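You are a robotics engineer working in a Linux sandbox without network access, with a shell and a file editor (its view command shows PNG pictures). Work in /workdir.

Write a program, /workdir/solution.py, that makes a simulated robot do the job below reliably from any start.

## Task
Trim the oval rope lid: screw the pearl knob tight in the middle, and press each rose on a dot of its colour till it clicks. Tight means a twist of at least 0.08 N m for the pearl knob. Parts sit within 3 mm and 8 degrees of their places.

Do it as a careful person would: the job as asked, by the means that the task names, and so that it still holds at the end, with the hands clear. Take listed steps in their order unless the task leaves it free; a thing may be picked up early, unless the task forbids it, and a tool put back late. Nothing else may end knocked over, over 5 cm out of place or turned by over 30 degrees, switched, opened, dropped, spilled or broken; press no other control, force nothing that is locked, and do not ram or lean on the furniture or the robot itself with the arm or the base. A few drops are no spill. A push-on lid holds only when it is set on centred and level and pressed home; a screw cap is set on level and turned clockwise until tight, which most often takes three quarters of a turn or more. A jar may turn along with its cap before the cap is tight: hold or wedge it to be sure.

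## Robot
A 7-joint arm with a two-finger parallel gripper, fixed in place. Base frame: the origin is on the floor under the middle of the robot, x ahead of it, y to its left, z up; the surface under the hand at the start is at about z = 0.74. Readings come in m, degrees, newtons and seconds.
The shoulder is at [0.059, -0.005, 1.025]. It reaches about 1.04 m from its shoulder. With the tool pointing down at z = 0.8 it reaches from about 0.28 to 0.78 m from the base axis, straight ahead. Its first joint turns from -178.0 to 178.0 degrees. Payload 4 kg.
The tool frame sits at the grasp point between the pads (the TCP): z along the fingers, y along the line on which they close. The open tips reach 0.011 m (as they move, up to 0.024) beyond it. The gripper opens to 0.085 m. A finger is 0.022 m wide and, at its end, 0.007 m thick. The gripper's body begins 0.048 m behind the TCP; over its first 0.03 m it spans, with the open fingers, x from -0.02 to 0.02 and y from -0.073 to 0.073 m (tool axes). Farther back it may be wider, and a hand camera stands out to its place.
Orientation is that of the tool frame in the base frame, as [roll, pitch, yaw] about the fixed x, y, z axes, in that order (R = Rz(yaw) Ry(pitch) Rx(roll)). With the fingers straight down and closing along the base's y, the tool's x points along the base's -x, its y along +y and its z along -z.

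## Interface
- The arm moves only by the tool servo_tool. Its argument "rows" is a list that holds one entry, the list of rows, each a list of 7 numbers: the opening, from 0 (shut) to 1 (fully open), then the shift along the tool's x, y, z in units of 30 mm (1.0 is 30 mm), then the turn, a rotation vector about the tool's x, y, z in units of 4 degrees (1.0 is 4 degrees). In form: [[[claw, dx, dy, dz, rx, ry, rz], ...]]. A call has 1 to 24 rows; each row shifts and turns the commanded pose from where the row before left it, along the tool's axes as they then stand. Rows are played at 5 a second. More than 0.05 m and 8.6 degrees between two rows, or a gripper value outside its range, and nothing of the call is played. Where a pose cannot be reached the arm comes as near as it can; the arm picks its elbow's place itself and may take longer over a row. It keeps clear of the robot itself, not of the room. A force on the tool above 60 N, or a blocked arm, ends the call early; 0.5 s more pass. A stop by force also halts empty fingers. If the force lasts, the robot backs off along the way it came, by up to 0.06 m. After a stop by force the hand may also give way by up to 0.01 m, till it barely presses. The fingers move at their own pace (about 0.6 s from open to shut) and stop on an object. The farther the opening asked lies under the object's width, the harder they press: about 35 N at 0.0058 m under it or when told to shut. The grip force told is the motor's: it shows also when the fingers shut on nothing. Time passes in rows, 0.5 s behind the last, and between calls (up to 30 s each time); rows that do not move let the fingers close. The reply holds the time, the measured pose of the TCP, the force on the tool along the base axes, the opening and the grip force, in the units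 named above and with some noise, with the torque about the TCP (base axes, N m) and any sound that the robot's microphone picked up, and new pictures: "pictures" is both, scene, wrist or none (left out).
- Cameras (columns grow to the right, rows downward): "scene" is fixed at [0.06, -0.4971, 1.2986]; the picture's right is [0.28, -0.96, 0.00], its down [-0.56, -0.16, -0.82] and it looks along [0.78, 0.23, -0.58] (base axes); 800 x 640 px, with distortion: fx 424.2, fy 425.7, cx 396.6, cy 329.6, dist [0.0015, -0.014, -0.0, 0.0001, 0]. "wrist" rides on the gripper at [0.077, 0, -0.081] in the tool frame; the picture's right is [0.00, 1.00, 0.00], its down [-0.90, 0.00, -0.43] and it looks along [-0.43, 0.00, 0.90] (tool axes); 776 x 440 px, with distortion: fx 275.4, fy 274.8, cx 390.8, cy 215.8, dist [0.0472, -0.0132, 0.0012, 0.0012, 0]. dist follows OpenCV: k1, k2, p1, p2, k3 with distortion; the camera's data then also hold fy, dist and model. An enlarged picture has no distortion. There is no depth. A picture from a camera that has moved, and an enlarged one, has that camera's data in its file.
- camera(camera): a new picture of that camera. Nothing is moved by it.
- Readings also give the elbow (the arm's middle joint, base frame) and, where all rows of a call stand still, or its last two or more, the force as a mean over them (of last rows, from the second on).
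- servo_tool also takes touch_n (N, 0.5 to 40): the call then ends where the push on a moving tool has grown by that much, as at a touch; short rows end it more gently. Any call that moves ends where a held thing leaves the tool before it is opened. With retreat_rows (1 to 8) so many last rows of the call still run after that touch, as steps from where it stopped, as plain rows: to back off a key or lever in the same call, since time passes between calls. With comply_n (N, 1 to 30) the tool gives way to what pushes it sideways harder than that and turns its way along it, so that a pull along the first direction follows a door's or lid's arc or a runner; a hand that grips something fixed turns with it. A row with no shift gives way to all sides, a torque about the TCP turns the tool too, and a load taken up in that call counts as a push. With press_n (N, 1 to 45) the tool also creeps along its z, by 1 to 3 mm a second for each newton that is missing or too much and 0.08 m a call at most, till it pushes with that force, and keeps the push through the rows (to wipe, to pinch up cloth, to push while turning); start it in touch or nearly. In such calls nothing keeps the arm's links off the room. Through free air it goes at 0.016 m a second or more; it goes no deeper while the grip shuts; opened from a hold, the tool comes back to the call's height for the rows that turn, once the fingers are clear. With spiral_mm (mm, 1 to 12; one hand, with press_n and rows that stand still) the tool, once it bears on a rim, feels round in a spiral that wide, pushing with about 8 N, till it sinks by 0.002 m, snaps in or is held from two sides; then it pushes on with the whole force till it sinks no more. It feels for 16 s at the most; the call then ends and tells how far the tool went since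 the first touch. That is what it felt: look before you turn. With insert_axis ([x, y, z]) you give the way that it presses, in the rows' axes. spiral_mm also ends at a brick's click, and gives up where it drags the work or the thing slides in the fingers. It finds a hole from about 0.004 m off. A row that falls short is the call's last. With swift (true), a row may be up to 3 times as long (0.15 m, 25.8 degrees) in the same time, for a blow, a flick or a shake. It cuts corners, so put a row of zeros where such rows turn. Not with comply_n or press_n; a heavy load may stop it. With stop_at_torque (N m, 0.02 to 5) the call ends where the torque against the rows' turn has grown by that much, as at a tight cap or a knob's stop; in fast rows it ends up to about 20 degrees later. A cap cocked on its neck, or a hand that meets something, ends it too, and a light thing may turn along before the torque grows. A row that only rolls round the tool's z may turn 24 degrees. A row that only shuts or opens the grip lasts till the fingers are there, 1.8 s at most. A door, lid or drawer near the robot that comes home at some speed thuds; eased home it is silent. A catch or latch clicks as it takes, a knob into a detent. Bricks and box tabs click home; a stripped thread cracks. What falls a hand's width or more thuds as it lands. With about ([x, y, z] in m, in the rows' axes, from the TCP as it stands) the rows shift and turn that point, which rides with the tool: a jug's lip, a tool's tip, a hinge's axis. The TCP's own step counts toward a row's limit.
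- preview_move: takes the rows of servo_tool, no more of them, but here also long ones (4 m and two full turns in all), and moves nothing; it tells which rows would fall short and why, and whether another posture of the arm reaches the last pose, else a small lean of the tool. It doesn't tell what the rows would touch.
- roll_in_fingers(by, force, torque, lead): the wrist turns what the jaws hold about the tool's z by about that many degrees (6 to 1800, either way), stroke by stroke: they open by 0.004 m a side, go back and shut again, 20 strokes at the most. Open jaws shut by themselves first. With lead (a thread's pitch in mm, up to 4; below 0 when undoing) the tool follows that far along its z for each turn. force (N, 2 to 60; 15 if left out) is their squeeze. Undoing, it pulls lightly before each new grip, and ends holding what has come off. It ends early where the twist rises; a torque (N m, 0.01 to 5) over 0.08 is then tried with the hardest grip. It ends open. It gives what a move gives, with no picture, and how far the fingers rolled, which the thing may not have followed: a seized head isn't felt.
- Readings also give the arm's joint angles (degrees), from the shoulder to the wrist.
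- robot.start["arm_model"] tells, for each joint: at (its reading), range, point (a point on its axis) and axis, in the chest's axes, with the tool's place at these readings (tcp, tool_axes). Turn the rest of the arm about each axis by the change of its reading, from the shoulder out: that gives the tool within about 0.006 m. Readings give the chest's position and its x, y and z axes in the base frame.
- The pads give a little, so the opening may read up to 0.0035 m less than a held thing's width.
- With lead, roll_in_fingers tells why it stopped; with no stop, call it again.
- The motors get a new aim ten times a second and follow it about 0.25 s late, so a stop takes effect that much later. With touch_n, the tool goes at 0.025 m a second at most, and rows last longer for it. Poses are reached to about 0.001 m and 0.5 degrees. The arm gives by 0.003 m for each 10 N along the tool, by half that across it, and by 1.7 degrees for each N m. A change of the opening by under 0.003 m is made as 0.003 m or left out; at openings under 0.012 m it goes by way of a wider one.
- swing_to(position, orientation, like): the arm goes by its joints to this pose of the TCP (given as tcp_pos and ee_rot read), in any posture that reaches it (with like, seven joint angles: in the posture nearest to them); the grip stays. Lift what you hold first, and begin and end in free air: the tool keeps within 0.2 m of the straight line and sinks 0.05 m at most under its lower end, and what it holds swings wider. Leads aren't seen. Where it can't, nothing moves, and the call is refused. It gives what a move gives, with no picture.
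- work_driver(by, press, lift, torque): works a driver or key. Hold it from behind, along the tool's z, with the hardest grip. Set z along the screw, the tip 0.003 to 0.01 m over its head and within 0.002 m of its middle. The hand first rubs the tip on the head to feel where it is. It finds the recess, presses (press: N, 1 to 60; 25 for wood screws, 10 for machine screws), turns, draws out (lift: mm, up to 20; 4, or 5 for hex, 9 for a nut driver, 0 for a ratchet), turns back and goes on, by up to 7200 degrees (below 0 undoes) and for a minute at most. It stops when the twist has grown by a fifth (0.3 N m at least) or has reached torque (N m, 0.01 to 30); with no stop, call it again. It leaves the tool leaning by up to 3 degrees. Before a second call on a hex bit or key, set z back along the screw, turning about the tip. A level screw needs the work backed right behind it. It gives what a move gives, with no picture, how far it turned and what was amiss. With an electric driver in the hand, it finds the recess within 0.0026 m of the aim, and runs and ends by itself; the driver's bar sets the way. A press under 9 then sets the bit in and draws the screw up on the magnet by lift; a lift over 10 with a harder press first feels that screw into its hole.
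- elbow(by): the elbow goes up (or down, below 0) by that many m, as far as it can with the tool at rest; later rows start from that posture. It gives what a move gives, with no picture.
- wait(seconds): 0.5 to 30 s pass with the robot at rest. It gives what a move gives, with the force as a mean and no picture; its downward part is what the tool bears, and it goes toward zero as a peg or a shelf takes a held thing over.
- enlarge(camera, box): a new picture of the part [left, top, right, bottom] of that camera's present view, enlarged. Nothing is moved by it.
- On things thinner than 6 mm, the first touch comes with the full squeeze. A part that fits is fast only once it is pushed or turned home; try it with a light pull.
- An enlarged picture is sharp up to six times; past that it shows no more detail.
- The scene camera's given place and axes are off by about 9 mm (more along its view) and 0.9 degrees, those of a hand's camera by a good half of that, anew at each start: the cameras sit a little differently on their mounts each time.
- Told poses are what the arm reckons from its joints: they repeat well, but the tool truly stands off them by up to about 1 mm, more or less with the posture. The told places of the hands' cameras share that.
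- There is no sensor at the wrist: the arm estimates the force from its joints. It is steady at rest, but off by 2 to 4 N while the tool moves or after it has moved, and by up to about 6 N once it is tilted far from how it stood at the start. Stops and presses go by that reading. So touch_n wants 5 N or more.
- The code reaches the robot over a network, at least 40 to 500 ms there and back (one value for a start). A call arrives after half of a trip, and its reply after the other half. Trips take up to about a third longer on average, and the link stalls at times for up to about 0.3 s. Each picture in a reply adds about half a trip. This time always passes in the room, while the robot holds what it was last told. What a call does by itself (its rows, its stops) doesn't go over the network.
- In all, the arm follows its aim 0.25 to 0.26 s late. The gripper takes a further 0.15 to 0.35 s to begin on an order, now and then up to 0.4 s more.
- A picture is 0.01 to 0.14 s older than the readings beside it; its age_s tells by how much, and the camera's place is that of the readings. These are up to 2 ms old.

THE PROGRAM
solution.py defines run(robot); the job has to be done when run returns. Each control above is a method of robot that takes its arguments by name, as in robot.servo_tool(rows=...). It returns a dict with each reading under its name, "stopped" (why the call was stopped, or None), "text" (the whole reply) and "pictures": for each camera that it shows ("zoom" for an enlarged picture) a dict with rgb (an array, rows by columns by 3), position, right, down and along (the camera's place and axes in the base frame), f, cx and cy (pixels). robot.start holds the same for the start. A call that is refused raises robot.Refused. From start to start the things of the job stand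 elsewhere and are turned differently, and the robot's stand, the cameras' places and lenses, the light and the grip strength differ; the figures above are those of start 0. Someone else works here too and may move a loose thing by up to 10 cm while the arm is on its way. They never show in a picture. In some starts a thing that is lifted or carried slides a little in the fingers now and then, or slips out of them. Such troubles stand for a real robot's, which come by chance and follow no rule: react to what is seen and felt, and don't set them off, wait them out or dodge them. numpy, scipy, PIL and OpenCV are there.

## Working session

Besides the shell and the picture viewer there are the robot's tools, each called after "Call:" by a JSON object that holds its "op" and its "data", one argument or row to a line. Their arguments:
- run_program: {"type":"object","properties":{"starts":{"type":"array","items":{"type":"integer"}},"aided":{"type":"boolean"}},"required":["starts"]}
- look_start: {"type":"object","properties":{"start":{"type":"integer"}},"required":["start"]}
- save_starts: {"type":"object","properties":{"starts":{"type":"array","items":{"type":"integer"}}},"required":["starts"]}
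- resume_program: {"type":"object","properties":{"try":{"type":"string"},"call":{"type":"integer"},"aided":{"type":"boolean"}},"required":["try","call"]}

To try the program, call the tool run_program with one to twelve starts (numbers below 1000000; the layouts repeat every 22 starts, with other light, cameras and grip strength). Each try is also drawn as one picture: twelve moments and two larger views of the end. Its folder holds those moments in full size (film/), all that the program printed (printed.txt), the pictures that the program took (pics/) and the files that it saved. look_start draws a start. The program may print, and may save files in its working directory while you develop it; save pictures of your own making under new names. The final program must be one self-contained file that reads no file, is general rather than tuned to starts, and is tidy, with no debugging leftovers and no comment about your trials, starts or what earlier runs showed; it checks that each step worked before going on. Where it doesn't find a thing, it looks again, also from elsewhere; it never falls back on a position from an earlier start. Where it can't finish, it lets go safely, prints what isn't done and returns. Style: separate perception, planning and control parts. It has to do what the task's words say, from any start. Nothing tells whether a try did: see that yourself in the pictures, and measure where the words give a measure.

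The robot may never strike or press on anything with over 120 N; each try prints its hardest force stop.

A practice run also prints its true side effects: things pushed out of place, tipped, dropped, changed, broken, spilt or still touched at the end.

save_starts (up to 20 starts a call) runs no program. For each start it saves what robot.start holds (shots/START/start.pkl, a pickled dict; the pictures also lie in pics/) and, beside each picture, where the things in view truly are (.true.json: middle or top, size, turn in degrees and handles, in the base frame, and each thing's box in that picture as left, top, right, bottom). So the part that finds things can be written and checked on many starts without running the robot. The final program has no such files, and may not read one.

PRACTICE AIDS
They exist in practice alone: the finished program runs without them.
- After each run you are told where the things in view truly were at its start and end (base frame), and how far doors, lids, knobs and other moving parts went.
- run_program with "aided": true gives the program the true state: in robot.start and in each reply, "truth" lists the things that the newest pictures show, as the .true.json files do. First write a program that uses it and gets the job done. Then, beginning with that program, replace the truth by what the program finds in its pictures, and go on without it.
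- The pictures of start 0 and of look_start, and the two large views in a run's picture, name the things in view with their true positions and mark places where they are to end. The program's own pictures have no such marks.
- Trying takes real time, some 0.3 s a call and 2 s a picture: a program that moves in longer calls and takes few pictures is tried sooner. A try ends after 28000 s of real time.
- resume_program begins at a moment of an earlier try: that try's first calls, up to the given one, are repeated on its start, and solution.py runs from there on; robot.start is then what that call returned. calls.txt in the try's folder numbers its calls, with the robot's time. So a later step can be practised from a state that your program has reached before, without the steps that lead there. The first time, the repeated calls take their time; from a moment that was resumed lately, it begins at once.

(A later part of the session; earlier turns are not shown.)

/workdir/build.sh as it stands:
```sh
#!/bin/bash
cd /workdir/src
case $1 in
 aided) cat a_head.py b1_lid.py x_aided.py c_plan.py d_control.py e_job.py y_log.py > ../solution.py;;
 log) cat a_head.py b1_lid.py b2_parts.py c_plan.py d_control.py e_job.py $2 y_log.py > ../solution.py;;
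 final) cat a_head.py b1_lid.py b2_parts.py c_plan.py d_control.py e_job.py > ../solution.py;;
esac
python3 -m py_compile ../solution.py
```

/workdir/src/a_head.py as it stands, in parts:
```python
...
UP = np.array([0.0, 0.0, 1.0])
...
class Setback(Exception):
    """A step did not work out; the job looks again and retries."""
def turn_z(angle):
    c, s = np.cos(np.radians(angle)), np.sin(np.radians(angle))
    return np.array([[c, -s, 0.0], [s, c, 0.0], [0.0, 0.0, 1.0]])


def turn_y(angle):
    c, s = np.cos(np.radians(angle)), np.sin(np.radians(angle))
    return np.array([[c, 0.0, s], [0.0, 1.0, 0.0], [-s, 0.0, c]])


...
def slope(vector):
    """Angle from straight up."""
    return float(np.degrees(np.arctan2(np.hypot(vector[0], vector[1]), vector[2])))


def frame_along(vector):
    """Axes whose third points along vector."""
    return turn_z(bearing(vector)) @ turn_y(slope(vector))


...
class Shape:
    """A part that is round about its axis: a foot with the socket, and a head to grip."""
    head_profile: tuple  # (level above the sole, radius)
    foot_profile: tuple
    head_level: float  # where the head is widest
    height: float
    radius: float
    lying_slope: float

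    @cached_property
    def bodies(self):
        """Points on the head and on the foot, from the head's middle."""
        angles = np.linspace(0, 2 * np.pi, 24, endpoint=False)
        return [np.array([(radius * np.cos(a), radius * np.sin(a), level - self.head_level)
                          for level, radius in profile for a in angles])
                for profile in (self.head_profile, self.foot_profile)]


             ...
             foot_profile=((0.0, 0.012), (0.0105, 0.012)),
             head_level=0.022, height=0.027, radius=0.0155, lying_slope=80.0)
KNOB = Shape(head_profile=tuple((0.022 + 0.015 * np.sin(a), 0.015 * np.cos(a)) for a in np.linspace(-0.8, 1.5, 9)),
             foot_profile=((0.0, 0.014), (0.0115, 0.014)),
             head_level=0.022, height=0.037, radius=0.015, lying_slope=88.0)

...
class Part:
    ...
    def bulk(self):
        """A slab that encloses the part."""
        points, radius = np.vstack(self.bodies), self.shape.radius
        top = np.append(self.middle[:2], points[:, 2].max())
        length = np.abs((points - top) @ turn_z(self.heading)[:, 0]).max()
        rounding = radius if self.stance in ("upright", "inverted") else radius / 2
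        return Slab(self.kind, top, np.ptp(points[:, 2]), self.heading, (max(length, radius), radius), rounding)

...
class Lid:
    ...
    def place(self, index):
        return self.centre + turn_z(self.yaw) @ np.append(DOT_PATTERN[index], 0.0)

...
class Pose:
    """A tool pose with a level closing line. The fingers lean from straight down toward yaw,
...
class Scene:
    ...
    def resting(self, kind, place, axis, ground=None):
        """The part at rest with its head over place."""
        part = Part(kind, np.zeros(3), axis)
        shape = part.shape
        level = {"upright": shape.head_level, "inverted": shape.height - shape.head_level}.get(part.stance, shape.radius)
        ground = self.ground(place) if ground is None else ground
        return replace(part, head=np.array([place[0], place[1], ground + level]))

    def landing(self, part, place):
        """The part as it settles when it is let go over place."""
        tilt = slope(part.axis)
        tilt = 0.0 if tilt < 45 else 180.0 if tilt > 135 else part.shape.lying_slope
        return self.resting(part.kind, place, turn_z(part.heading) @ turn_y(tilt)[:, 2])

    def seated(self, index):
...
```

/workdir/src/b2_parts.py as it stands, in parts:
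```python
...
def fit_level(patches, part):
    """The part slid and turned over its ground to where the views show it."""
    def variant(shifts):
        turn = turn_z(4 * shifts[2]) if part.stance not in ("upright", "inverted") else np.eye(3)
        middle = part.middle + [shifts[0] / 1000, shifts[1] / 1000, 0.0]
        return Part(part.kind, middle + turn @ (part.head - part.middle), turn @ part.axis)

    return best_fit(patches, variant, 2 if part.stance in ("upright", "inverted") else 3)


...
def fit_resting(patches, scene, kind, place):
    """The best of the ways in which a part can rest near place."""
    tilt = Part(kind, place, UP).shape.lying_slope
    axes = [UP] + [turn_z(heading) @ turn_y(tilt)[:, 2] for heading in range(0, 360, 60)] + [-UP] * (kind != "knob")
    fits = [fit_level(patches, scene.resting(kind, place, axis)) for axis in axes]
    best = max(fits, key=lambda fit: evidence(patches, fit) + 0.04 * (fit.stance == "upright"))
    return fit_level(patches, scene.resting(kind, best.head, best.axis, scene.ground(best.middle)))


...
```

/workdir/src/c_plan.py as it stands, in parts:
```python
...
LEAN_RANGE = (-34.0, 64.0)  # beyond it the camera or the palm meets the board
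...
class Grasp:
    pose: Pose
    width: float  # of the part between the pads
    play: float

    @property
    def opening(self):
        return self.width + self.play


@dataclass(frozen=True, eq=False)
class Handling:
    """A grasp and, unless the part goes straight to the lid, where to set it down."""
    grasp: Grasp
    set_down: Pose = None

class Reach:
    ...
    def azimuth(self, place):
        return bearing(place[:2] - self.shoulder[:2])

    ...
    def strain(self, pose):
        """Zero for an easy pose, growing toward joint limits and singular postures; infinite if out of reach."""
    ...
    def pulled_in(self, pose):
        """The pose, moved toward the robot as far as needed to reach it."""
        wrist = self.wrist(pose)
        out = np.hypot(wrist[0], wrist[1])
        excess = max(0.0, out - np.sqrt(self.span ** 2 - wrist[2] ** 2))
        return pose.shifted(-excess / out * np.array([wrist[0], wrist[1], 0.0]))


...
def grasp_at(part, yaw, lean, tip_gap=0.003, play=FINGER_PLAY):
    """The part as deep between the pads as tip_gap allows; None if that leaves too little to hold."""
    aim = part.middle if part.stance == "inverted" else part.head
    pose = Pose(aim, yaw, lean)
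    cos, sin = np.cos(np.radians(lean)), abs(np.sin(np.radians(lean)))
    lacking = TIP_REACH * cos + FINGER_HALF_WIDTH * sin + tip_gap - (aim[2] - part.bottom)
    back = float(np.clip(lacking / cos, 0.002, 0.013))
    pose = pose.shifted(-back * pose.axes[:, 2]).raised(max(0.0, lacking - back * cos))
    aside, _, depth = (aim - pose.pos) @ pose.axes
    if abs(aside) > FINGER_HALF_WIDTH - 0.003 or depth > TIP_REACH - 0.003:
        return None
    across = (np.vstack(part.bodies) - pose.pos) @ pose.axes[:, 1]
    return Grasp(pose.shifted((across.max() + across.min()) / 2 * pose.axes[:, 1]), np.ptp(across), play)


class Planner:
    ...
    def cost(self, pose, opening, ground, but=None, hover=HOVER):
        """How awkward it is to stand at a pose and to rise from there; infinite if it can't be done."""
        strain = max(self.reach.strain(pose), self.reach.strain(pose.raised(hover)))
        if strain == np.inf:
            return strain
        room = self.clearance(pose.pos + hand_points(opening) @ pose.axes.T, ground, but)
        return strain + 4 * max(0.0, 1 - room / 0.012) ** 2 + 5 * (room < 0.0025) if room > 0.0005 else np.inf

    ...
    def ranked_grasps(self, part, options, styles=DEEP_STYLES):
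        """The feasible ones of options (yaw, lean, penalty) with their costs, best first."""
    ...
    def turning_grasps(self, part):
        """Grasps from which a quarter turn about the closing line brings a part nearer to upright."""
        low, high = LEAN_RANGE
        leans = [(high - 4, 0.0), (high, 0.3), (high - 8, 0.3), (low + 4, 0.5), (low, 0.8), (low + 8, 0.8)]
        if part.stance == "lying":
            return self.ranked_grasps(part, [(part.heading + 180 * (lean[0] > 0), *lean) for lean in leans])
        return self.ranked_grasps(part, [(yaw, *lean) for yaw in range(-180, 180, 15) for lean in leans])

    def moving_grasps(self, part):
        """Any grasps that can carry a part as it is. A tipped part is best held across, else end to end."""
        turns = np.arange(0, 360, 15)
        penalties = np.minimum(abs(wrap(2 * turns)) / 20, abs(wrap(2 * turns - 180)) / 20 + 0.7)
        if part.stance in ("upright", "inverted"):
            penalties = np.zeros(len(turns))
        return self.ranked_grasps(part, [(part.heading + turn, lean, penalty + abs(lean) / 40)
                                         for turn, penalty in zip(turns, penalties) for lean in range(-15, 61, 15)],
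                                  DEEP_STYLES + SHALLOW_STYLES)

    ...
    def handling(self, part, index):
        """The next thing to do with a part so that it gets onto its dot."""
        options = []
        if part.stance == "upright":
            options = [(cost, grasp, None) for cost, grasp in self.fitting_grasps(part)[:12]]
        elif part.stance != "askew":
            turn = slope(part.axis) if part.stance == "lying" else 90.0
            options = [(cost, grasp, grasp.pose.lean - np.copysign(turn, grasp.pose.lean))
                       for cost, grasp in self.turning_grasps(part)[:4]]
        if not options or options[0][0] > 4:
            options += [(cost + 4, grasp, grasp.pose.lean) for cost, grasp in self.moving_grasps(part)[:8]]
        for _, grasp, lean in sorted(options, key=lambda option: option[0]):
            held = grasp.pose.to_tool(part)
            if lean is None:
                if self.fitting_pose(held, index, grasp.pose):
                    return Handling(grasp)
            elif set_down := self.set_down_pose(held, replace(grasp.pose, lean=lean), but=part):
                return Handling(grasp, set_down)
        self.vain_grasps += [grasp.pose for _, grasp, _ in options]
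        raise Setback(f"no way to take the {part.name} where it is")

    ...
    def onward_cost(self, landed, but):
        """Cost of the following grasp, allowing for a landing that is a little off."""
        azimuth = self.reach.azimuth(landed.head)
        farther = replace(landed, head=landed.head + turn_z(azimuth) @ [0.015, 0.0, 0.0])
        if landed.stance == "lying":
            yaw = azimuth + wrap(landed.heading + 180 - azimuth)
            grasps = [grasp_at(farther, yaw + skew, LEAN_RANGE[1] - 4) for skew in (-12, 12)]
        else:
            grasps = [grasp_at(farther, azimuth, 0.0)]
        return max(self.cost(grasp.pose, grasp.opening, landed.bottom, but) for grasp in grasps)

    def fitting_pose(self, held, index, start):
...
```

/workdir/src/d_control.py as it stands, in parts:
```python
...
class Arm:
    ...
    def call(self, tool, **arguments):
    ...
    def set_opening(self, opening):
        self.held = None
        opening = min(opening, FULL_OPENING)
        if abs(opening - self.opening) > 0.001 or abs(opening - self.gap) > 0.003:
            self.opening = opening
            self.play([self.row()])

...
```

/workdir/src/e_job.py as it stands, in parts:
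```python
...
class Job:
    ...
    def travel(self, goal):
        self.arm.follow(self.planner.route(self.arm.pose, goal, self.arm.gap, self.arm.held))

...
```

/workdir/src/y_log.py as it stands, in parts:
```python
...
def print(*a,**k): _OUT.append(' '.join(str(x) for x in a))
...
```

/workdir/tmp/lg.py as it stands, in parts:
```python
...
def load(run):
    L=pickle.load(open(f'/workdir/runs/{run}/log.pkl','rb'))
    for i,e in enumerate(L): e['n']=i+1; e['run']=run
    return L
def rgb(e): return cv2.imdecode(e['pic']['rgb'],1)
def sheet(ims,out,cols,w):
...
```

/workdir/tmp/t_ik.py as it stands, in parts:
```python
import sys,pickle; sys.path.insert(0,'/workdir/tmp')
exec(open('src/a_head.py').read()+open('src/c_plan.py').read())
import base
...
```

```bash
cd /workdir && grep -n "INJ\|Trying\|find_parts .\+\|inspect_part\|handling" runs/020_start4/trace.txt | sed -n 1,60p | cut -c1-330; echo; grep -n "INJ\|Trying\|find_parts .\+\|inspect_part\|handling" runs/020_start8/trace.txt | sed -n 14,36p | cut -c1-330
```

```text
23:   >find_parts knob lying [0.7686, -0.082, 0.7696] h-157 t88; pink upright [0.7196, 0.2705, 0.7766] h0 t0; pink upright [0.6281, -0.0103, 0.7766] h0 t0; red upright [0.5579, 0.3619, 0.7766] h0 t0; red upright [0.6399, 0.2141, 0.7766] h0 t0; yellow upright [0.7178, -0.224, 0.7766] h0 t0; yellow upright [0.6113, 0.2723, 0.7766]
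24:   >handling [0.7627, -0.0846, 0.7835] yaw-157 lean-30 w0.030 play0.016 -> [0.7202, -0.0764, 0.7835] yaw-82 lean58
29:   >inspect_part None from knob lying [0.7686, -0.082, 0.7696] h-157 t88
30:Trying again: the pearl knob is not where it was
45:   >find_parts pink upright [0.7195, 0.2706, 0.7766] h0 t0; knob lying [0.828, -0.0557, 0.7696] h-141 t88; pink upright [0.6279, -0.01, 0.7766] h0 t0; red upright [0.5581, 0.3619, 0.7766] h0 t0; red upright [0.64, 0.2143, 0.7766] h0 t0; yellow upright [0.7174, -0.2237, 0.7766] h0 t0; yellow upright [0.6112, 0.2724, 0.7766] h0
46:   >handling [0.8193, -0.0628, 0.7789] yaw39 lean60 w0.030 play0.016 -> [0.7229, -0.0611, 0.7881] yaw84 lean-28
51:   >inspect_part knob lying [0.8274, -0.0551, 0.7696] h-144 t88 from knob lying [0.828, -0.0557, 0.7696] h-141 t88
52:   >handling [0.8183, -0.0618, 0.7789] yaw36 lean60 w0.030 play0.016 -> [0.7229, -0.0611, 0.7881] yaw84 lean-28
62:   >handling [0.7227, -0.07, 0.7841] yaw-10 lean0 w0.030 play0.016 -> None
66:   >inspect_part knob upright [0.7237, -0.0698, 0.7766] h0 t0 from knob upright [0.7227, -0.07, 0.7766] h0 t0
68:   >handling [0.7237, -0.0698, 0.7841] yaw-10 lean0 w0.030 play0.016 -> None
74:INJ pearl knob lid [0.722 0.131 0.771] 0.062 40
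77:Trying again: injected
91:   >find_parts knob upright [0.7349, 0.1384, 0.7929] h0 t0
92:   >find_parts knob upright [0.7349, 0.1384, 0.7929] h0 t0; pink upright [0.7196, 0.2705, 0.7766] h0 t0; pink upright [0.6281, -0.0103, 0.7766] h0 t0; red upright [0.558, 0.3623, 0.7766] h0 t0; red upright [0.6401, 0.2142, 0.7766] h0 t0; yellow upright [0.7174, -0.2237, 0.7766] h0 t0; yellow upright [0.6113, 0.2726, 0.7766] h
94:   >handling [0.7349, 0.1384, 0.8004] yaw70 lean0 w0.030 play0.016 -> None
99:   >inspect_part knob upright [0.7345, 0.1379, 0.7929] h0 t0 from knob upright [0.7349, 0.1384, 0.7929] h0 t0
101:   >handling [0.7345, 0.1379, 0.8004] yaw70 lean0 w0.030 play0.016 -> None
134:   >handling [0.6405, 0.2123, 0.7858] yaw100 lean12 w0.030 play0.016 -> None
139:   >inspect_part red upright [0.6396, 0.2136, 0.7766] h0 t0 from red upright [0.6401, 0.2142, 0.7766] h0 t0
141:   >handling [0.64, 0.2116, 0.7858] yaw100 lean12 w0.030 play0.016 -> None
147:INJ red rose lid [0.778 0.127 0.771] 0.042 12
150:Trying again: injected
164:   >find_parts red upright [0.78, 0.1285, 0.7929] h0 t0
165:   >find_parts red upright [0.78, 0.1285, 0.7929] h0 t0; pink upright [0.6278, -0.0102, 0.7766] h0 t0; pink upright [0.7195, 0.2706, 0.7766] h0 t0; red upright [0.5576, 0.3618, 0.7766] h0 t0; yellow upright [0.7177, -0.2236, 0.7766] h0 t0; yellow upright [0.6111, 0.2729, 0.7766] h0 t0
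167:   >handling [0.7783, 0.1275, 0.8021] yaw30 lean12 w0.030 play0.016 -> None
173:   >inspect_part red upright [0.7809, 0.1283, 0.7929] h0 t0 from red upright [0.78, 0.1285, 0.7929] h0 t0
175:   >handling [0.7792, 0.1273, 0.8021] yaw30 lean12 w0.030 play0.016 -> None
198:   >handling [0.5561, 0.3605, 0.7858] yaw40 lean12 w0.030 play0.016 -> None
203:   >inspect_part red upright [0.5574, 0.3611, 0.7766] h0 t0 from red upright [0.5576, 0.3618, 0.7766] h0 t0
205:   >handling [0.5559, 0.3598, 0.7858] yaw40 lean12 w0.030 play0.016 -> None
211:INJ red rose edge [0.76  0.036 0.771] 0.062 20
214:Trying again: injected
229:   >find_parts pink upright [0.6279, -0.0103, 0.7766] h0 t0; pink upright [0.7194, 0.2704, 0.7766] h0 t0; yellow upright [0.7173, -0.2237, 0.7766] h0 t0; red askew [0.7998, -0.0015, 0.762] h125 t154; yellow upright [0.6111, 0.2726, 0.7766] h0 t0
230:Trying again: no way to take the red rose where it is
244:   >find_parts pink upright [0.7195, 0.2707, 0.7766] h0 t0; pink upright [0.628, -0.0102, 0.7766] h0 t0; yellow upright [0.7173, -0.2237, 0.7766] h0 t0; yellow upright [0.6112, 0.2724, 0.7766] h0 t0; red askew [0.7997, -0.0013, 0.7618] h125 t153
245:   >handling [0.7945, 0.0062, 0.7816] yaw-55 lean45 w0.030 play0.016 -> [0.7379, -0.0418, 0.7819] yaw-64 lean45
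250:   >inspect_part red askew [0.8, -0.0016, 0.7618] h123 t153 from red askew [0.7997, -0.0013, 0.7618] h125 t153
251:   >handling [0.7949, 0.0061, 0.7816] yaw-57 lean45 w0.030 play0.016 -> [0.7379, -0.0418, 0.7819] yaw-64 lean45
260:   >handling [0.7395, -0.0604, 0.7793] yaw75 lean60 w0.030 play0.016 -> [0.6896, -0.0718, 0.781] yaw67 lean-30
265:   >inspect_part None from red inverted [0.7424, -0.0495, 0.7596] h116 t180
266:Trying again: the red rose is not where it was
281:   >find_parts pink upright [0.7194, 0.2706, 0.7766] h0 t0; pink upright [0.6281, -0.0099, 0.7766] h0 t0; yellow upright [0.7173, -0.2237, 0.7766] h0 t0; yellow upright [0.6111, 0.2728, 0.7766] h0 t0; red askew [0.7429, -0.0494, 0.762] h119 t153
282:   >handling [0.7429, -0.0494, 0.7809] yaw-61 lean0 w0.030 play0.016 -> [0.722, -0.07, 0.7811] yaw-66 lean0
287:   >inspect_part red askew [0.7432, -0.0505, 0.762] h119 t153 from red askew [0.7429, -0.0494, 0.762] h119 t153
288:   >handling [0.7432, -0.0505, 0.7809] yaw-61 lean0 w0.030 play0.016 -> [0.722, -0.07, 0.7811] yaw-66 lean0
297:   >handling [0.7183, -0.0808, 0.7793] yaw75 lean60 w0.030 play0.016 -> [0.6896, -0.0718, 0.781] yaw67 lean-30
303:   >inspect_part red inverted [0.7238, -0.0725, 0.7596] h114 t180 from red inverted [0.7212, -0.0699, 0.7596] h114 t180
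304:   >handling [0.7209, -0.0833, 0.7793] yaw75 lean60 w0.030 play0.016 -> [0.6896, -0.0718, 0.781] yaw67 lean-30
313:   >handling [0.6798, -0.0965, 0.7833] yaw-113 lean-30 w0.030 play0.016 -> [0.7039, -0.0983, 0.7853] yaw-99 lean50
319:   >inspect_part red lying [0.685, -0.0742, 0.7701] h-138 t80 from red lying [0.6823, -0.0905, 0.7701] h-113 t80
320:   >handling [0.6802, -0.0786, 0.7833] yaw-138 lean-30 w0.030 play0.016 -> [0.7036, -0.0782, 0.7853] yaw-98 lean50
324:   >inspect_part red lying [0.6848, -0.0741, 0.7701] h-143 t80 from red lying [0.685, -0.0742, 0.7701] h-138 t80
325:   >handling [0.6796, -0.078, 0.7833] yaw-143 lean-30 w0.030 play0.016 -> [0.7036, -0.0782, 0.7853] yaw-98 lean50
335:   >handling [0.7, -0.0896, 0.7858] yaw-10 lean12 w0.030 play0.016 -> None
339:   >inspect_part red upright [0.7019, -0.0903, 0.7766] h0 t0 from red upright [0.702, -0.09, 0.7766] h0 t0
341:   >handling [0.7, -0.0899, 0.7858] yaw-10 lean12 w0.030 play0.016 -> None
363:   >handling [0.7176, 0.27, 0.7858] yaw20 lean12 w0.030 play0.016 -> None
369:   >inspect_part pink upright [0.7196, 0.2704, 0.7766] h0 t0 from pink upright [0.7194, 0.2706, 0.7766] h0 t0
371:   >handling [0.7177, 0.2697, 0.7858] yaw20 lean12 w0.030 play0.016 -> None

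85:   >find_parts knob upright [0.7407, -0.0689, 0.7929] h0 t0; pink upright [0.6182, 0.0613, 0.7766] h0 t0; pink upright [0.7712, -0.2949, 0.7766] h0 t0; red upright [0.5969, 0.223, 0.7766] h0 t0; yellow upright [0.6902, 0.1698, 0.7766] h0 t0; yellow upright [0.8132, -0.4538, 0.7766] h0 t0; red upright [0.6726, -0.2008, 0.7766]
87:   >handling [0.7407, -0.0689, 0.8004] yaw-30 lean0 w0.030 play0.016 -> None
92:   >inspect_part knob upright [0.7399, -0.0697, 0.7929] h0 t0 from knob upright [0.7407, -0.0689, 0.7929] h0 t0
94:   >handling [0.7399, -0.0697, 0.8004] yaw-40 lean0 w0.030 play0.016 -> None
127:   >handling [0.6726, -0.1988, 0.7858] yaw-90 lean12 w0.030 play0.016 -> None
132:   >inspect_part red upright [0.672, -0.2014, 0.7766] h0 t0 from red upright [0.6726, -0.2008, 0.7766] h0 t0
134:   >handling [0.672, -0.1994, 0.7858] yaw-90 lean12 w0.030 play0.016 -> None
140:INJ red rose lid [ 0.777 -0.074  0.771] 0.042 12
143:Trying again: injected
157:   >find_parts red upright [0.7775, -0.0755, 0.7929] h0 t0
158:   >find_parts red upright [0.7775, -0.0755, 0.7929] h0 t0; pink upright [0.6181, 0.0616, 0.7766] h0 t0; pink upright [0.771, -0.2947, 0.7766] h0 t0; red upright [0.5965, 0.223, 0.7766] h0 t0; yellow upright [0.6899, 0.1698, 0.7766] h0 t0; yellow upright [0.8128, -0.4538, 0.7766] h0 t0
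160:   >handling [0.7758, -0.0764, 0.8021] yaw30 lean12 w0.030 play0.016 -> None
165:   >inspect_part red upright [0.7774, -0.0771, 0.7929] h0 t0 from red upright [0.7775, -0.0755, 0.7929] h0 t0
167:   >handling [0.7757, -0.0781, 0.8021] yaw30 lean12 w0.030 play0.016 -> None
188:   >handling [0.5947, 0.2223, 0.7858] yaw20 lean12 w0.030 play0.016 -> None
193:   >inspect_part red upright [0.5966, 0.2218, 0.7766] h0 t0 from red upright [0.5965, 0.223, 0.7766] h0 t0
195:   >handling [0.5947, 0.2211, 0.7858] yaw20 lean12 w0.030 play0.016 -> None
201:INJ red rose edge [ 0.759 -0.165  0.771] 0.062 20
204:Trying again: injected
219:   >find_parts pink upright [0.7149, 0.0497, 0.7766] h0 t0; pink upright [0.7712, -0.2946, 0.7766] h0 t0; yellow upright [0.8129, -0.4535, 0.7766] h0 t0; yellow upright [0.6902, 0.1698, 0.7766] h0 t0; red askew [0.8083, -0.1937, 0.7618] h139 t154
220:Trying again: no way to take the red rose where it is
234:   >find_parts pink upright [0.7149, 0.05, 0.7766] h0 t0; pink upright [0.7709, -0.2946, 0.7766] h0 t0; yellow upright [0.8133, -0.4539, 0.7766] h0 t0; yellow upright [0.6898, 0.17, 0.7766] h0 t0; red askew [0.8083, -0.1939, 0.7616] h141 t153
235:   >handling [0.8012, -0.1881, 0.7814] yaw-39 lean45 w0.030 play0.016 -> [0.6799, -0.2619, 0.7819] yaw-83 lean45
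```

```bash
cd /workdir && python3 tmp/lg.py 3 520 020_start4:165,166,168,169,171,172 && cp tmp/m.png tmp/m4.png; python3 - <<'E'
import sys; sys.path.insert(0,'tmp')
from lg import *
for run,n in (('020_start4',165),('020_start8',161)):
    L=load(run); e=L[n-1]
    print(e['scene']['lid'], e['scene']['board'])
    for t in e['pic'].get('truth',[]):
        if 'red' in str(t.get('name')): print(t)
E
```

```text
(array([0.68992093, 0.11000524, 0.77085445]), np.float64(-1.1958137118845604), ('knob', 'red', 'red', 'pink', 'pink', 'yellow', 'yellow')) (array([0.69200003, 0.04999998, 0.75455445]), np.float64(-2.1316282072803006e-14))
(array([ 0.68909755, -0.09073427,  0.77085231]), np.float64(-1.0515099664072736), ('knob', 'red', 'red', 'pink', 'pink', 'yellow', 'yellow')) (array([ 0.69099998, -0.15099999,  0.75455231]), np.float64(0.0))
```

```bash
cd /workdir && sed -n 245,345p runs/020_start4/trace.txt | grep -n "enlarge" | head -20; python3 - <<'E'
import sys; sys.path.insert(0,'tmp')
from lg import *
L=load('020_start4')
sel=[e for e in L if 'pic' in e and 'inspect' in e['tag'] and e['name']=='enlarge' and 183<e['n']<275]
sheet([(rgb(e),f"#{e['n']} yaw {e['tool'][1]:.0f} lean {e['tool'][2]:.0f}") for e in sel],'/workdir/tmp/m.png',4,330)
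for e in sel:
    print(e['n'],[ {k:v for k,v in t.items() if k!='box'} for t in e['pic'].get('truth',[]) if 'red' in str(t)])
E
```

```text
5:#187 line_up/inspect/enlarged/photo enlarge
20:#199 line_up/inspect/enlarged/photo enlarge
28:#205 recover/search/lid_view/enlarged/photo enlarge
31:#208 recover/search/lid_view/enlarged/photo enlarge
34:#211 recover/search/lid_view/enlarged/photo enlarge
42:#215 line_up/inspect/enlarged/photo enlarge
58:#228 line_up/inspect/enlarged/photo enlarge
74:#241 line_up/inspect/enlarged/photo enlarge
79:#244 line_up/inspect/enlarged/photo enlarge
94:#255 line_up/inspect/enlarged/photo enlarge
187 []
199 []
215 []
228 []
241 []
244 []
255 []
```

View /workdir/tmp/m.png

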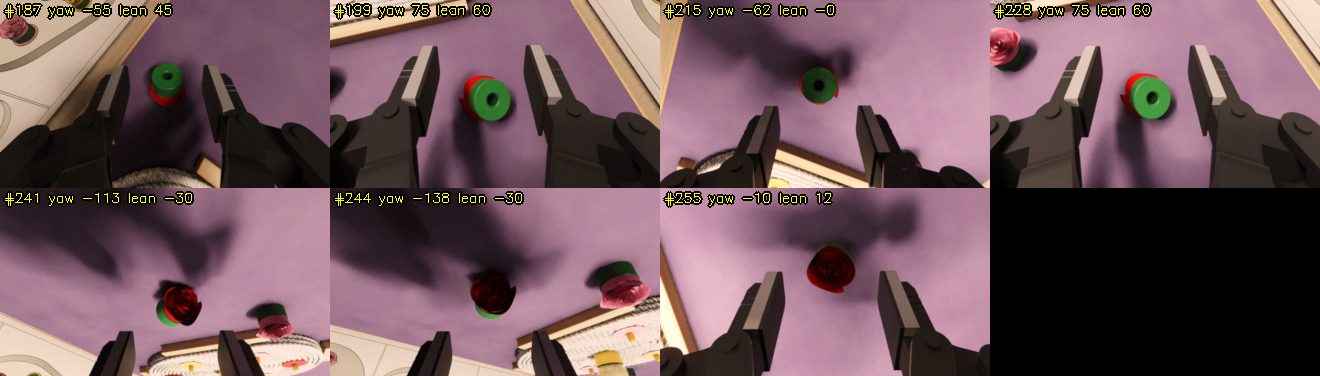

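```bash
cd /workdir && cp -r src src_old2 && python3 - <<'E'
import re
def sub(f,a,b,n=1):
    s=open(f).read(); assert s.count(a)>=1,(f,a); 
    if n==1: assert s.count(a)==1,(f,a,s.count(a))
    open(f,'w').write(s.replace(a,b))
f='src/a_head.py'
sub(f,"    lying_slope: float\n","    rests: tuple  # the slopes of the axis at which it can rest: upright, lying, and on its head\n")
sub(f,"radius=0.0155, lying_slope=80.0)","radius=0.0155, rests=(0.0, 80.0, 153.0))")
sub(f,"radius=0.015, lying_slope=88.0)","radius=0.015, rests=(0.0, 88.0))")
sub(f,'''def frame_along(vector):
''','''def direction(heading, tilt):
    return turn_z(heading) @ turn_y(tilt)[:, 2]


def frame_along(vector):
''')
sub(f,'''    @property
    def stance(self):
        tilt = slope(self.axis)
        return "upright" if tilt < 12 else "inverted" if tilt > 168 else "lying" if 65 < tilt < 105 else "askew"
''','''    @property
    def rest(self):
        """The slope at which it settles on level ground."""
        return min(self.shape.rests, key=lambda rest: abs(rest - slope(self.axis)))

    @property
    def stance(self):
        """Upright, tipped, or askew if it leans on something."""
        return "askew" if abs(slope(self.axis) - self.rest) > 14 else "tipped" if self.rest else "upright"
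''')
sub(f,'''rounding = radius if self.stance in ("upright", "inverted") else radius / 2''','''rounding = radius if self.stance == "upright" else radius / 2''')
sub(f,'''        part = Part(kind, np.zeros(3), axis)
        shape = part.shape
        level = {"upright": shape.head_level, "inverted": shape.height - shape.head_level}.get(part.stance, shape.radius)
        ground = self.ground(place) if ground is None else ground
        return replace(part, head=np.array([place[0], place[1], ground + level]))
''','''        ground = self.ground(place) if ground is None else ground
        return Part(kind, np.array([place[0], place[1], ground - Part(kind, np.zeros(3), axis).bottom]), axis)
''')
sub(f,'''        tilt = slope(part.axis)
        tilt = 0.0 if tilt < 45 else 180.0 if tilt > 135 else part.shape.lying_slope
        return self.resting(part.kind, place, turn_z(part.heading) @ turn_y(tilt)[:, 2])
''','''        return self.resting(part.kind, place, direction(part.heading, part.rest))
''')
f='src/b2_parts.py'
sub(f,'''        turn = turn_z(4 * shifts[2]) if part.stance not in ("upright", "inverted") else np.eye(3)
''','''        turn = turn_z(4 * shifts[2]) if part.stance != "upright" else np.eye(3)
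''')
sub(f,'''2 if part.stance in ("upright", "inverted") else 3)''','''2 if part.stance == "upright" else 3)''')
sub(f,'''    tilt = Part(kind, place, UP).shape.lying_slope
    axes = [UP] + [turn_z(heading) @ turn_y(tilt)[:, 2] for heading in range(0, 360, 60)] + [-UP] * (kind != "knob")
''','''    tilts = Part(kind, place, UP).shape.rests[1:]
    axes = [UP] + [direction(heading, tilt) for tilt in tilts for heading in range(0, 360, 60 if tilt < 120 else 120)]
''')
f='src/c_plan.py'
sub(f,'''    aim = part.middle if part.stance == "inverted" else part.head
''','''    aim = part.middle if slope(part.axis) > 110 else part.head
''')
sub(f,'''        """Grasps from which a quarter turn about the closing line brings a part nearer to upright."""
        low, high = LEAN_RANGE
        leans = [(high - 4, 0.0), (high, 0.3), (high - 8, 0.3), (low + 4, 0.5), (low, 0.8), (low + 8, 0.8)]
        if part.stance == "lying":
            return self.ranked_grasps(part, [(part.heading + 180 * (lean[0] > 0), *lean) for lean in leans])
        return self.ranked_grasps(part, [(yaw, *lean) for yaw in range(-180, 180, 15) for lean in leans])
''','''        """Grasps from which a quarter turn about the closing line brings a tipped part nearer to upright."""
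        low, high = LEAN_RANGE
        leans = [(high - 4, 0.0), (high, 0.3), (high - 8, 0.3), (low + 4, 0.5), (low, 0.8), (low + 8, 0.8)]
        return self.ranked_grasps(part, [(part.heading + 180 * (lean[0] > 0), *lean) for lean in leans])
''')
sub(f,'''        if part.stance in ("upright", "inverted"):
            penalties''','''        if part.stance == "upright":
            penalties''')
sub(f,'''        elif part.stance != "askew":
            turn = slope(part.axis) if part.stance == "lying" else 90.0
''','''        elif part.stance == "tipped":
            turn = slope(part.axis) - max(rest for rest in part.shape.rests if rest < part.rest)
''')
sub(f,'''        if landed.stance == "lying":
''','''        if landed.stance == "tipped":
''')
E
grep -n "inverted\|lying" src/[a-e]*.py
cat > src/w_inject.py <<'E'


_rng=None
_sop=Job.set_on_peg; _seen={}
MODES=['lid','lid','edge','edge','board','near','near','far']
def _drop(job,index,riding):
    global _rng
    arm=job.arm; sc=job.scene
    if _rng is None: _rng=np.random.default_rng(int(arm.robot.start['pictures']['wrist']['rgb'].astype(np.int64).sum())+SEED)
    _seen[index]=_seen.get(index,0)+1
    if _seen[index]>1 or _rng.random()>(0.9 if index==0 else 0.55): return _sop(job,index,riding)
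    mode=_rng.choice(MODES)
    c=sc.lid.centre
    if mode=='lid': p=c+[_rng.uniform(-.09,.09),_rng.uniform(-.05,.05),0]
    elif mode=='edge': a=_rng.uniform(0,6.28); p=c+[0.125*np.cos(a),0.09*np.sin(a),0]
    elif mode=='near': p=sc.lid.place(index)+[*_rng.normal(0,0.006,2),0]
    elif mode=='far': p=np.array([_rng.choice([0.55,0.8]),c[1]+_rng.choice([-1,1])*_rng.uniform(0.1,0.3),c[2]])
    else: p=np.array([_rng.uniform(0.56,0.8),c[1]+_rng.choice([-1,1])*_rng.uniform(0.1,0.3),c[2]])
    h=_rng.uniform(0.035,0.06) if mode!='near' else _rng.uniform(0.015,0.04)
    pose=Pose(p+UP*(h+0.028),arm.reach.azimuth(p)+_rng.uniform(-50,50),arm.pose.lean+_rng.choice([0,0,15,30]))
    if arm.reach.strain(pose)==np.inf: pose=replace(pose,lean=20.0,yaw=arm.reach.azimuth(p))
    job.travel(arm.reach.pulled_in(pose))
    name=arm.held.name; print('INJ',name,mode,p.round(3),round(h,3),round(pose.lean))
    arm.set_opening(0.05); arm.call('wait',seconds=1)
    raise Setback('injected')
Job.set_on_peg=_drop
SEED=1
E
./build.sh log w_inject.py; ls tmp/*.py; sed -n 1,40p tmp/t3.py
```

```text
src/a_head.py:92:    rests: tuple  # the slopes of the axis at which it can rest: upright, lying, and on its head
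tmp/base.py
tmp/cal.py
tmp/col.py
tmp/ds.py
tmp/g1.py
tmp/lg.py
tmp/lst.py
tmp/mont.py
tmp/sc.py
tmp/t1.py
tmp/t2.py
tmp/t3.py
tmp/t4.py
tmp/t5.py
tmp/t6.py
tmp/t7.py
tmp/t8.py
tmp/t_ik.py
from ds import *
import itertools
ims=[];E=[]
_fr=fit_resting
for run in runs(*sys.argv[1:]):
    P=entries(run); groups=[P[:3]]
    S=[e for e in P if 'search' in e['tag']]
    groups+=[S[i:i+2] for i in range(0,min(len(S),6),2)]
    for G in groups:
        sc=scene_of(G[0]); views=[view_of(e) for e in G]; t=time.time()
        C=candidates(views,sc,sc.board,0.01); parts=find_parts(views,sc,sc.board,0.01); t=time.time()-t
        T=[]
        for e in G:
            for p in truth(e):
                if all(level_distance(p.head,q.head)>0.005 for q in T+[sc.seated(i) for i in sc.fitted]): T.append(p)
        msg=[];sup=[]
        for p in parts:
            pa=[Patch(v,sc,p,[sc.seated(i) for i in sc.fitted]) for v in views]; s=support(pa,p); sup.append(s)
            q=min(T,key=lambda q:np.linalg.norm(q.middle-p.middle)); d=np.linalg.norm(q.middle-p.middle)*1000; a=angle_between(p.axis,q.axis)
            E.append((d,a))
            if d>3.5 or a>8 or (q.kind=='knob')!=(p.kind=='knob') or s<0.5:
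                msg.append(f'{p.kind} {p.stance} d{d:.0f} a{a:.0f} s{s:.2f}')
                for v,k in zip(views,pa):
                    if k.visible.mean()>0.3: ims.append(show(v,k,p,[p],f'{run[4:]} {G[0]["n"]} {p.kind}\n{p.stance} s{s:.2f}'))
        miss=[q.head.round(3) for q in T if all(level_distance(q.middle,p.middle)>0.01 for p in parts)]
        print(run,G[0]['n'],len(C),''.join(sorted(p.kind[0] for p in parts)),f'minsup {min(sup,default=0):.2f} t{t:.1f}',msg or '',miss or '')
print(np.percentile(E,[50,90],axis=0))
if ims: lg.sheet(ims[:30],'/workdir/tmp/m.png',5,340)
```

```bash
cd /workdir && python3 - <<'E'
f='src/c_plan.py'
s=open(f).read()
a="        return max(self.cost(grasp.pose, grasp.opening, landed.bottom, but) for grasp in grasps)\n"
b="        return max(self.cost(grasp.pose, grasp.opening, landed.bottom, but) if grasp else np.inf for grasp in grasps)\n"
assert a in s
open(f,'w').write(s.replace(a,b))
E
./build.sh log w_inject.py; cat tmp/ds.py | head -50; cd tmp; (time python3 t3.py 014 2>&1 | tail -30) ; python3 t2.py 014 2>&1 | tail -12
```

```text
import sys; sys.path.insert(0,'/workdir'); sys.path.insert(0,'/workdir/tmp')
import glob,lg,numpy as np,cv2,time
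exec(''.join(open('/workdir/src/'+f).read() for f in ('a_head.py','b1_lid.py','b2_parts.py',)))
def scene_of(e):
    s=e['scene']; c,y,d=s['lid']; lid=Lid(c,y,tuple(k if isinstance(k,str) else k[0] for k in d))
    sc=Scene(lid,Slab('purple',np.array([*s['board'][0][:2],c[2]-LID_THICKNESS]),BOARD_THICKNESS,s['board'][1],BOARD_HALF))
    sc.loose=[sc.resting(*p) if Part(*p).stance=='upright' else Part(*p) for p in s['loose']]; sc.fitted=set(s['fitted'])
    return sc
def shot_of(e): return Shot({**e['pic'],'rgb':lg.rgb(e)},Pose(*e['tool']),e['opening'])
def view_of(e): return View(shot_of(e),Calibration(e['mount'],e.get('balance',np.ones(3))))
def truth(e,bias=(0,-0.001,0)):
    out=[]
    for t in e['pic'].get('truth') or []:
        if t['name'] not in ('press rose','pearl knob'): continue
        sh=KNOB if t['name']=='pearl knob' else ROSE
        tilt=np.radians(t['tilt']); ax=turn_z(t['yaw'])@np.array([0,-np.sin(tilt),np.cos(tilt)])
        c=np.array(t['centre'])+bias
        out.append(Part('knob' if sh is KNOB else 'rose',c+(sh.head_level-sh.height/2)*ax,ax))
    return out
def entries(run):
    L=lg.load(run); P=[e for e in L if 'pic' in e]
    first=[e for e in P if 'scene' in e][0]
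    for e in P:
        if 'scene' not in e: e['scene']=first['scene']; e['mount']=first['mount']
    cal=[e for e in P if 'learn' in e['tag']]; zoom=[e for e in cal if e['name']=='enlarge']
    bal=white_balance([view_of(e) for e in zoom or cal],scene_of(first).lid)
    for e in P: e['balance']=bal
    return P
def runs(*pats): return [r[len('/workdir/runs/'):] for p in pats for r in sorted(glob.glob('/workdir/runs/'+p))]
def show(view,patch,ref,parts,txt=''):
    N=Patch.COUNT; offs=(np.dstack(np.indices((N,N))[::-1])-N/2)*Patch.CELL
    im=view.sample(view.rgb,ref.middle+offs@patch.axes[:,:2].T); im=(255*(im/255.)**0.7).astype(np.uint8)
    h,f=patch.favours; ev=(np.dstack([np.maximum(h,0),np.maximum(f,0),np.maximum(0,-np.maximum(h,f))*0.6])*255).astype(np.uint8)
    for p,col in zip(parts,((0,255,255),(255,255,255))):
        lab=patch.silhouette(p); edge=(lab!=np.roll(lab,1,0))|(lab!=np.roll(lab,1,1))
        im[edge]=col; ev[edge]=col
    return np.hstack([im,ev]),txt
Traceback (most recent call last):
  File "/workdir/tmp/t3.py", line 27, in <module>
    print(np.percentile(E,[50,90],axis=0))
          ~~~~~~~~~~~~~^^^^^^^^^^^^^^^^^^
IndexError: index -1 is out of bounds for axis 0 with size 0
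Traceback (most recent call last):
  File "/workdir/tmp/t2.py", line 19, in <module>
    ims.sort(key=lambda t:-t[0]); lg.sheet([i[1] for i in ims[:25]],'/workdir/tmp/m.png',5,340)
                                  ~~~~~~~~^^^^^^^^^^^^^^^^^^^^^^^^^^^^^^^^^^^^^^^^^^^^^^^^^^^^^
  File "/workdir/tmp/lg.py", line 17, in sheet
    cv2.imwrite(out,np.vstack(rows))
                    ~~~~~~~~~^^^^^^
ValueError: need at least one array to concatenate
real	0m0.823s
user	0m0.570s
sys	0m0.141s
```

```bash
cd /workdir/tmp; (python3 t3.py '014*' 2>&1 | tail -30 | cut -c1-200) & (python3 t2.py '014*' > t2.out 2>&1; tail -12 t2.out | cut -c1-200); wait
```

```text
014_start30 155 yellow truth False got False 0.0
014_start51 57 red truth False got False 0.0
knob tipped 13 mean [-0.3   0.76  1.4   0.81  0.21] std [0.57 1.17 0.85 0.05 0.02] maxerr 3.3 maxang 3.0 minsup 0.73
knob upright 10 mean [-1.11  1.29  0.    0.85  0.2 ] std [0.74 0.91 0.   0.06 0.01] maxerr 3.6 maxang 0.0 minsup 0.67
pink upright 10 mean [-0.26  0.79  0.    0.86  0.21] std [0.68 0.74 0.   0.02 0.01] maxerr 1.8 maxang 0.0 minsup 0.81
red upright 13 mean [-0.61  0.68  0.    0.82  0.22] std [0.88 0.8  0.   0.03 0.01] maxerr 2.9 maxang 0.0 minsup 0.77
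yellow upright 11 mean [-0.53  0.59  0.    0.8   0.23] std [0.59 0.77 0.   0.05 0.01] maxerr 2.4 maxang 0.0 minsup 0.67
014_start24 3 10 kpprryy minsup 0.71 t6.3  
014_start24 61 8 pprryy minsup 0.66 t3.7  
014_start24 68 9 pprryy minsup 0.71 t4.2  
014_start24 75 9 pprryy minsup 0.69 t4.1  
014_start27 3 8 kpprryy minsup 0.67 t5.4  
014_start30 3 8 kpprryy minsup 0.69 t5.3  
014_start30 149 1 y minsup 0.72 t0.9  
014_start30 161 1 y minsup 0.74 t0.9  
014_start33 3 10 kpprryy minsup 0.66 t6.5 ['yellow upright d4 a0 s0.68'] 
014_start33 39 7 kpprryy minsup 0.55 t3.4 ['yellow upright d4 a0 s0.68'] 
014_start33 91 5 ppryy minsup 0.63 t2.7 ['red tipped d1 a160 s0.63'] 
014_start33 99 5 ppryy minsup 0.63 t2.7 ['red tipped d2 a160 s0.63'] 
014_start45 3 8 kpprryy minsup 0.67 t5.6  
014_start48 3 9 kpprryy minsup 0.65 t6.0  
014_start51 3 8 kpprryy minsup 0.66 t5.6  
014_start51 62 6 pprryy minsup 0.66 t2.9  
014_start51 69 6 pprryy minsup 0.65 t3.0  
014_start54 3 10 kpprryy minsup 0.69 t6.5  
[[1.7309195  0.        ]
 [2.84997149 0.        ]]
```

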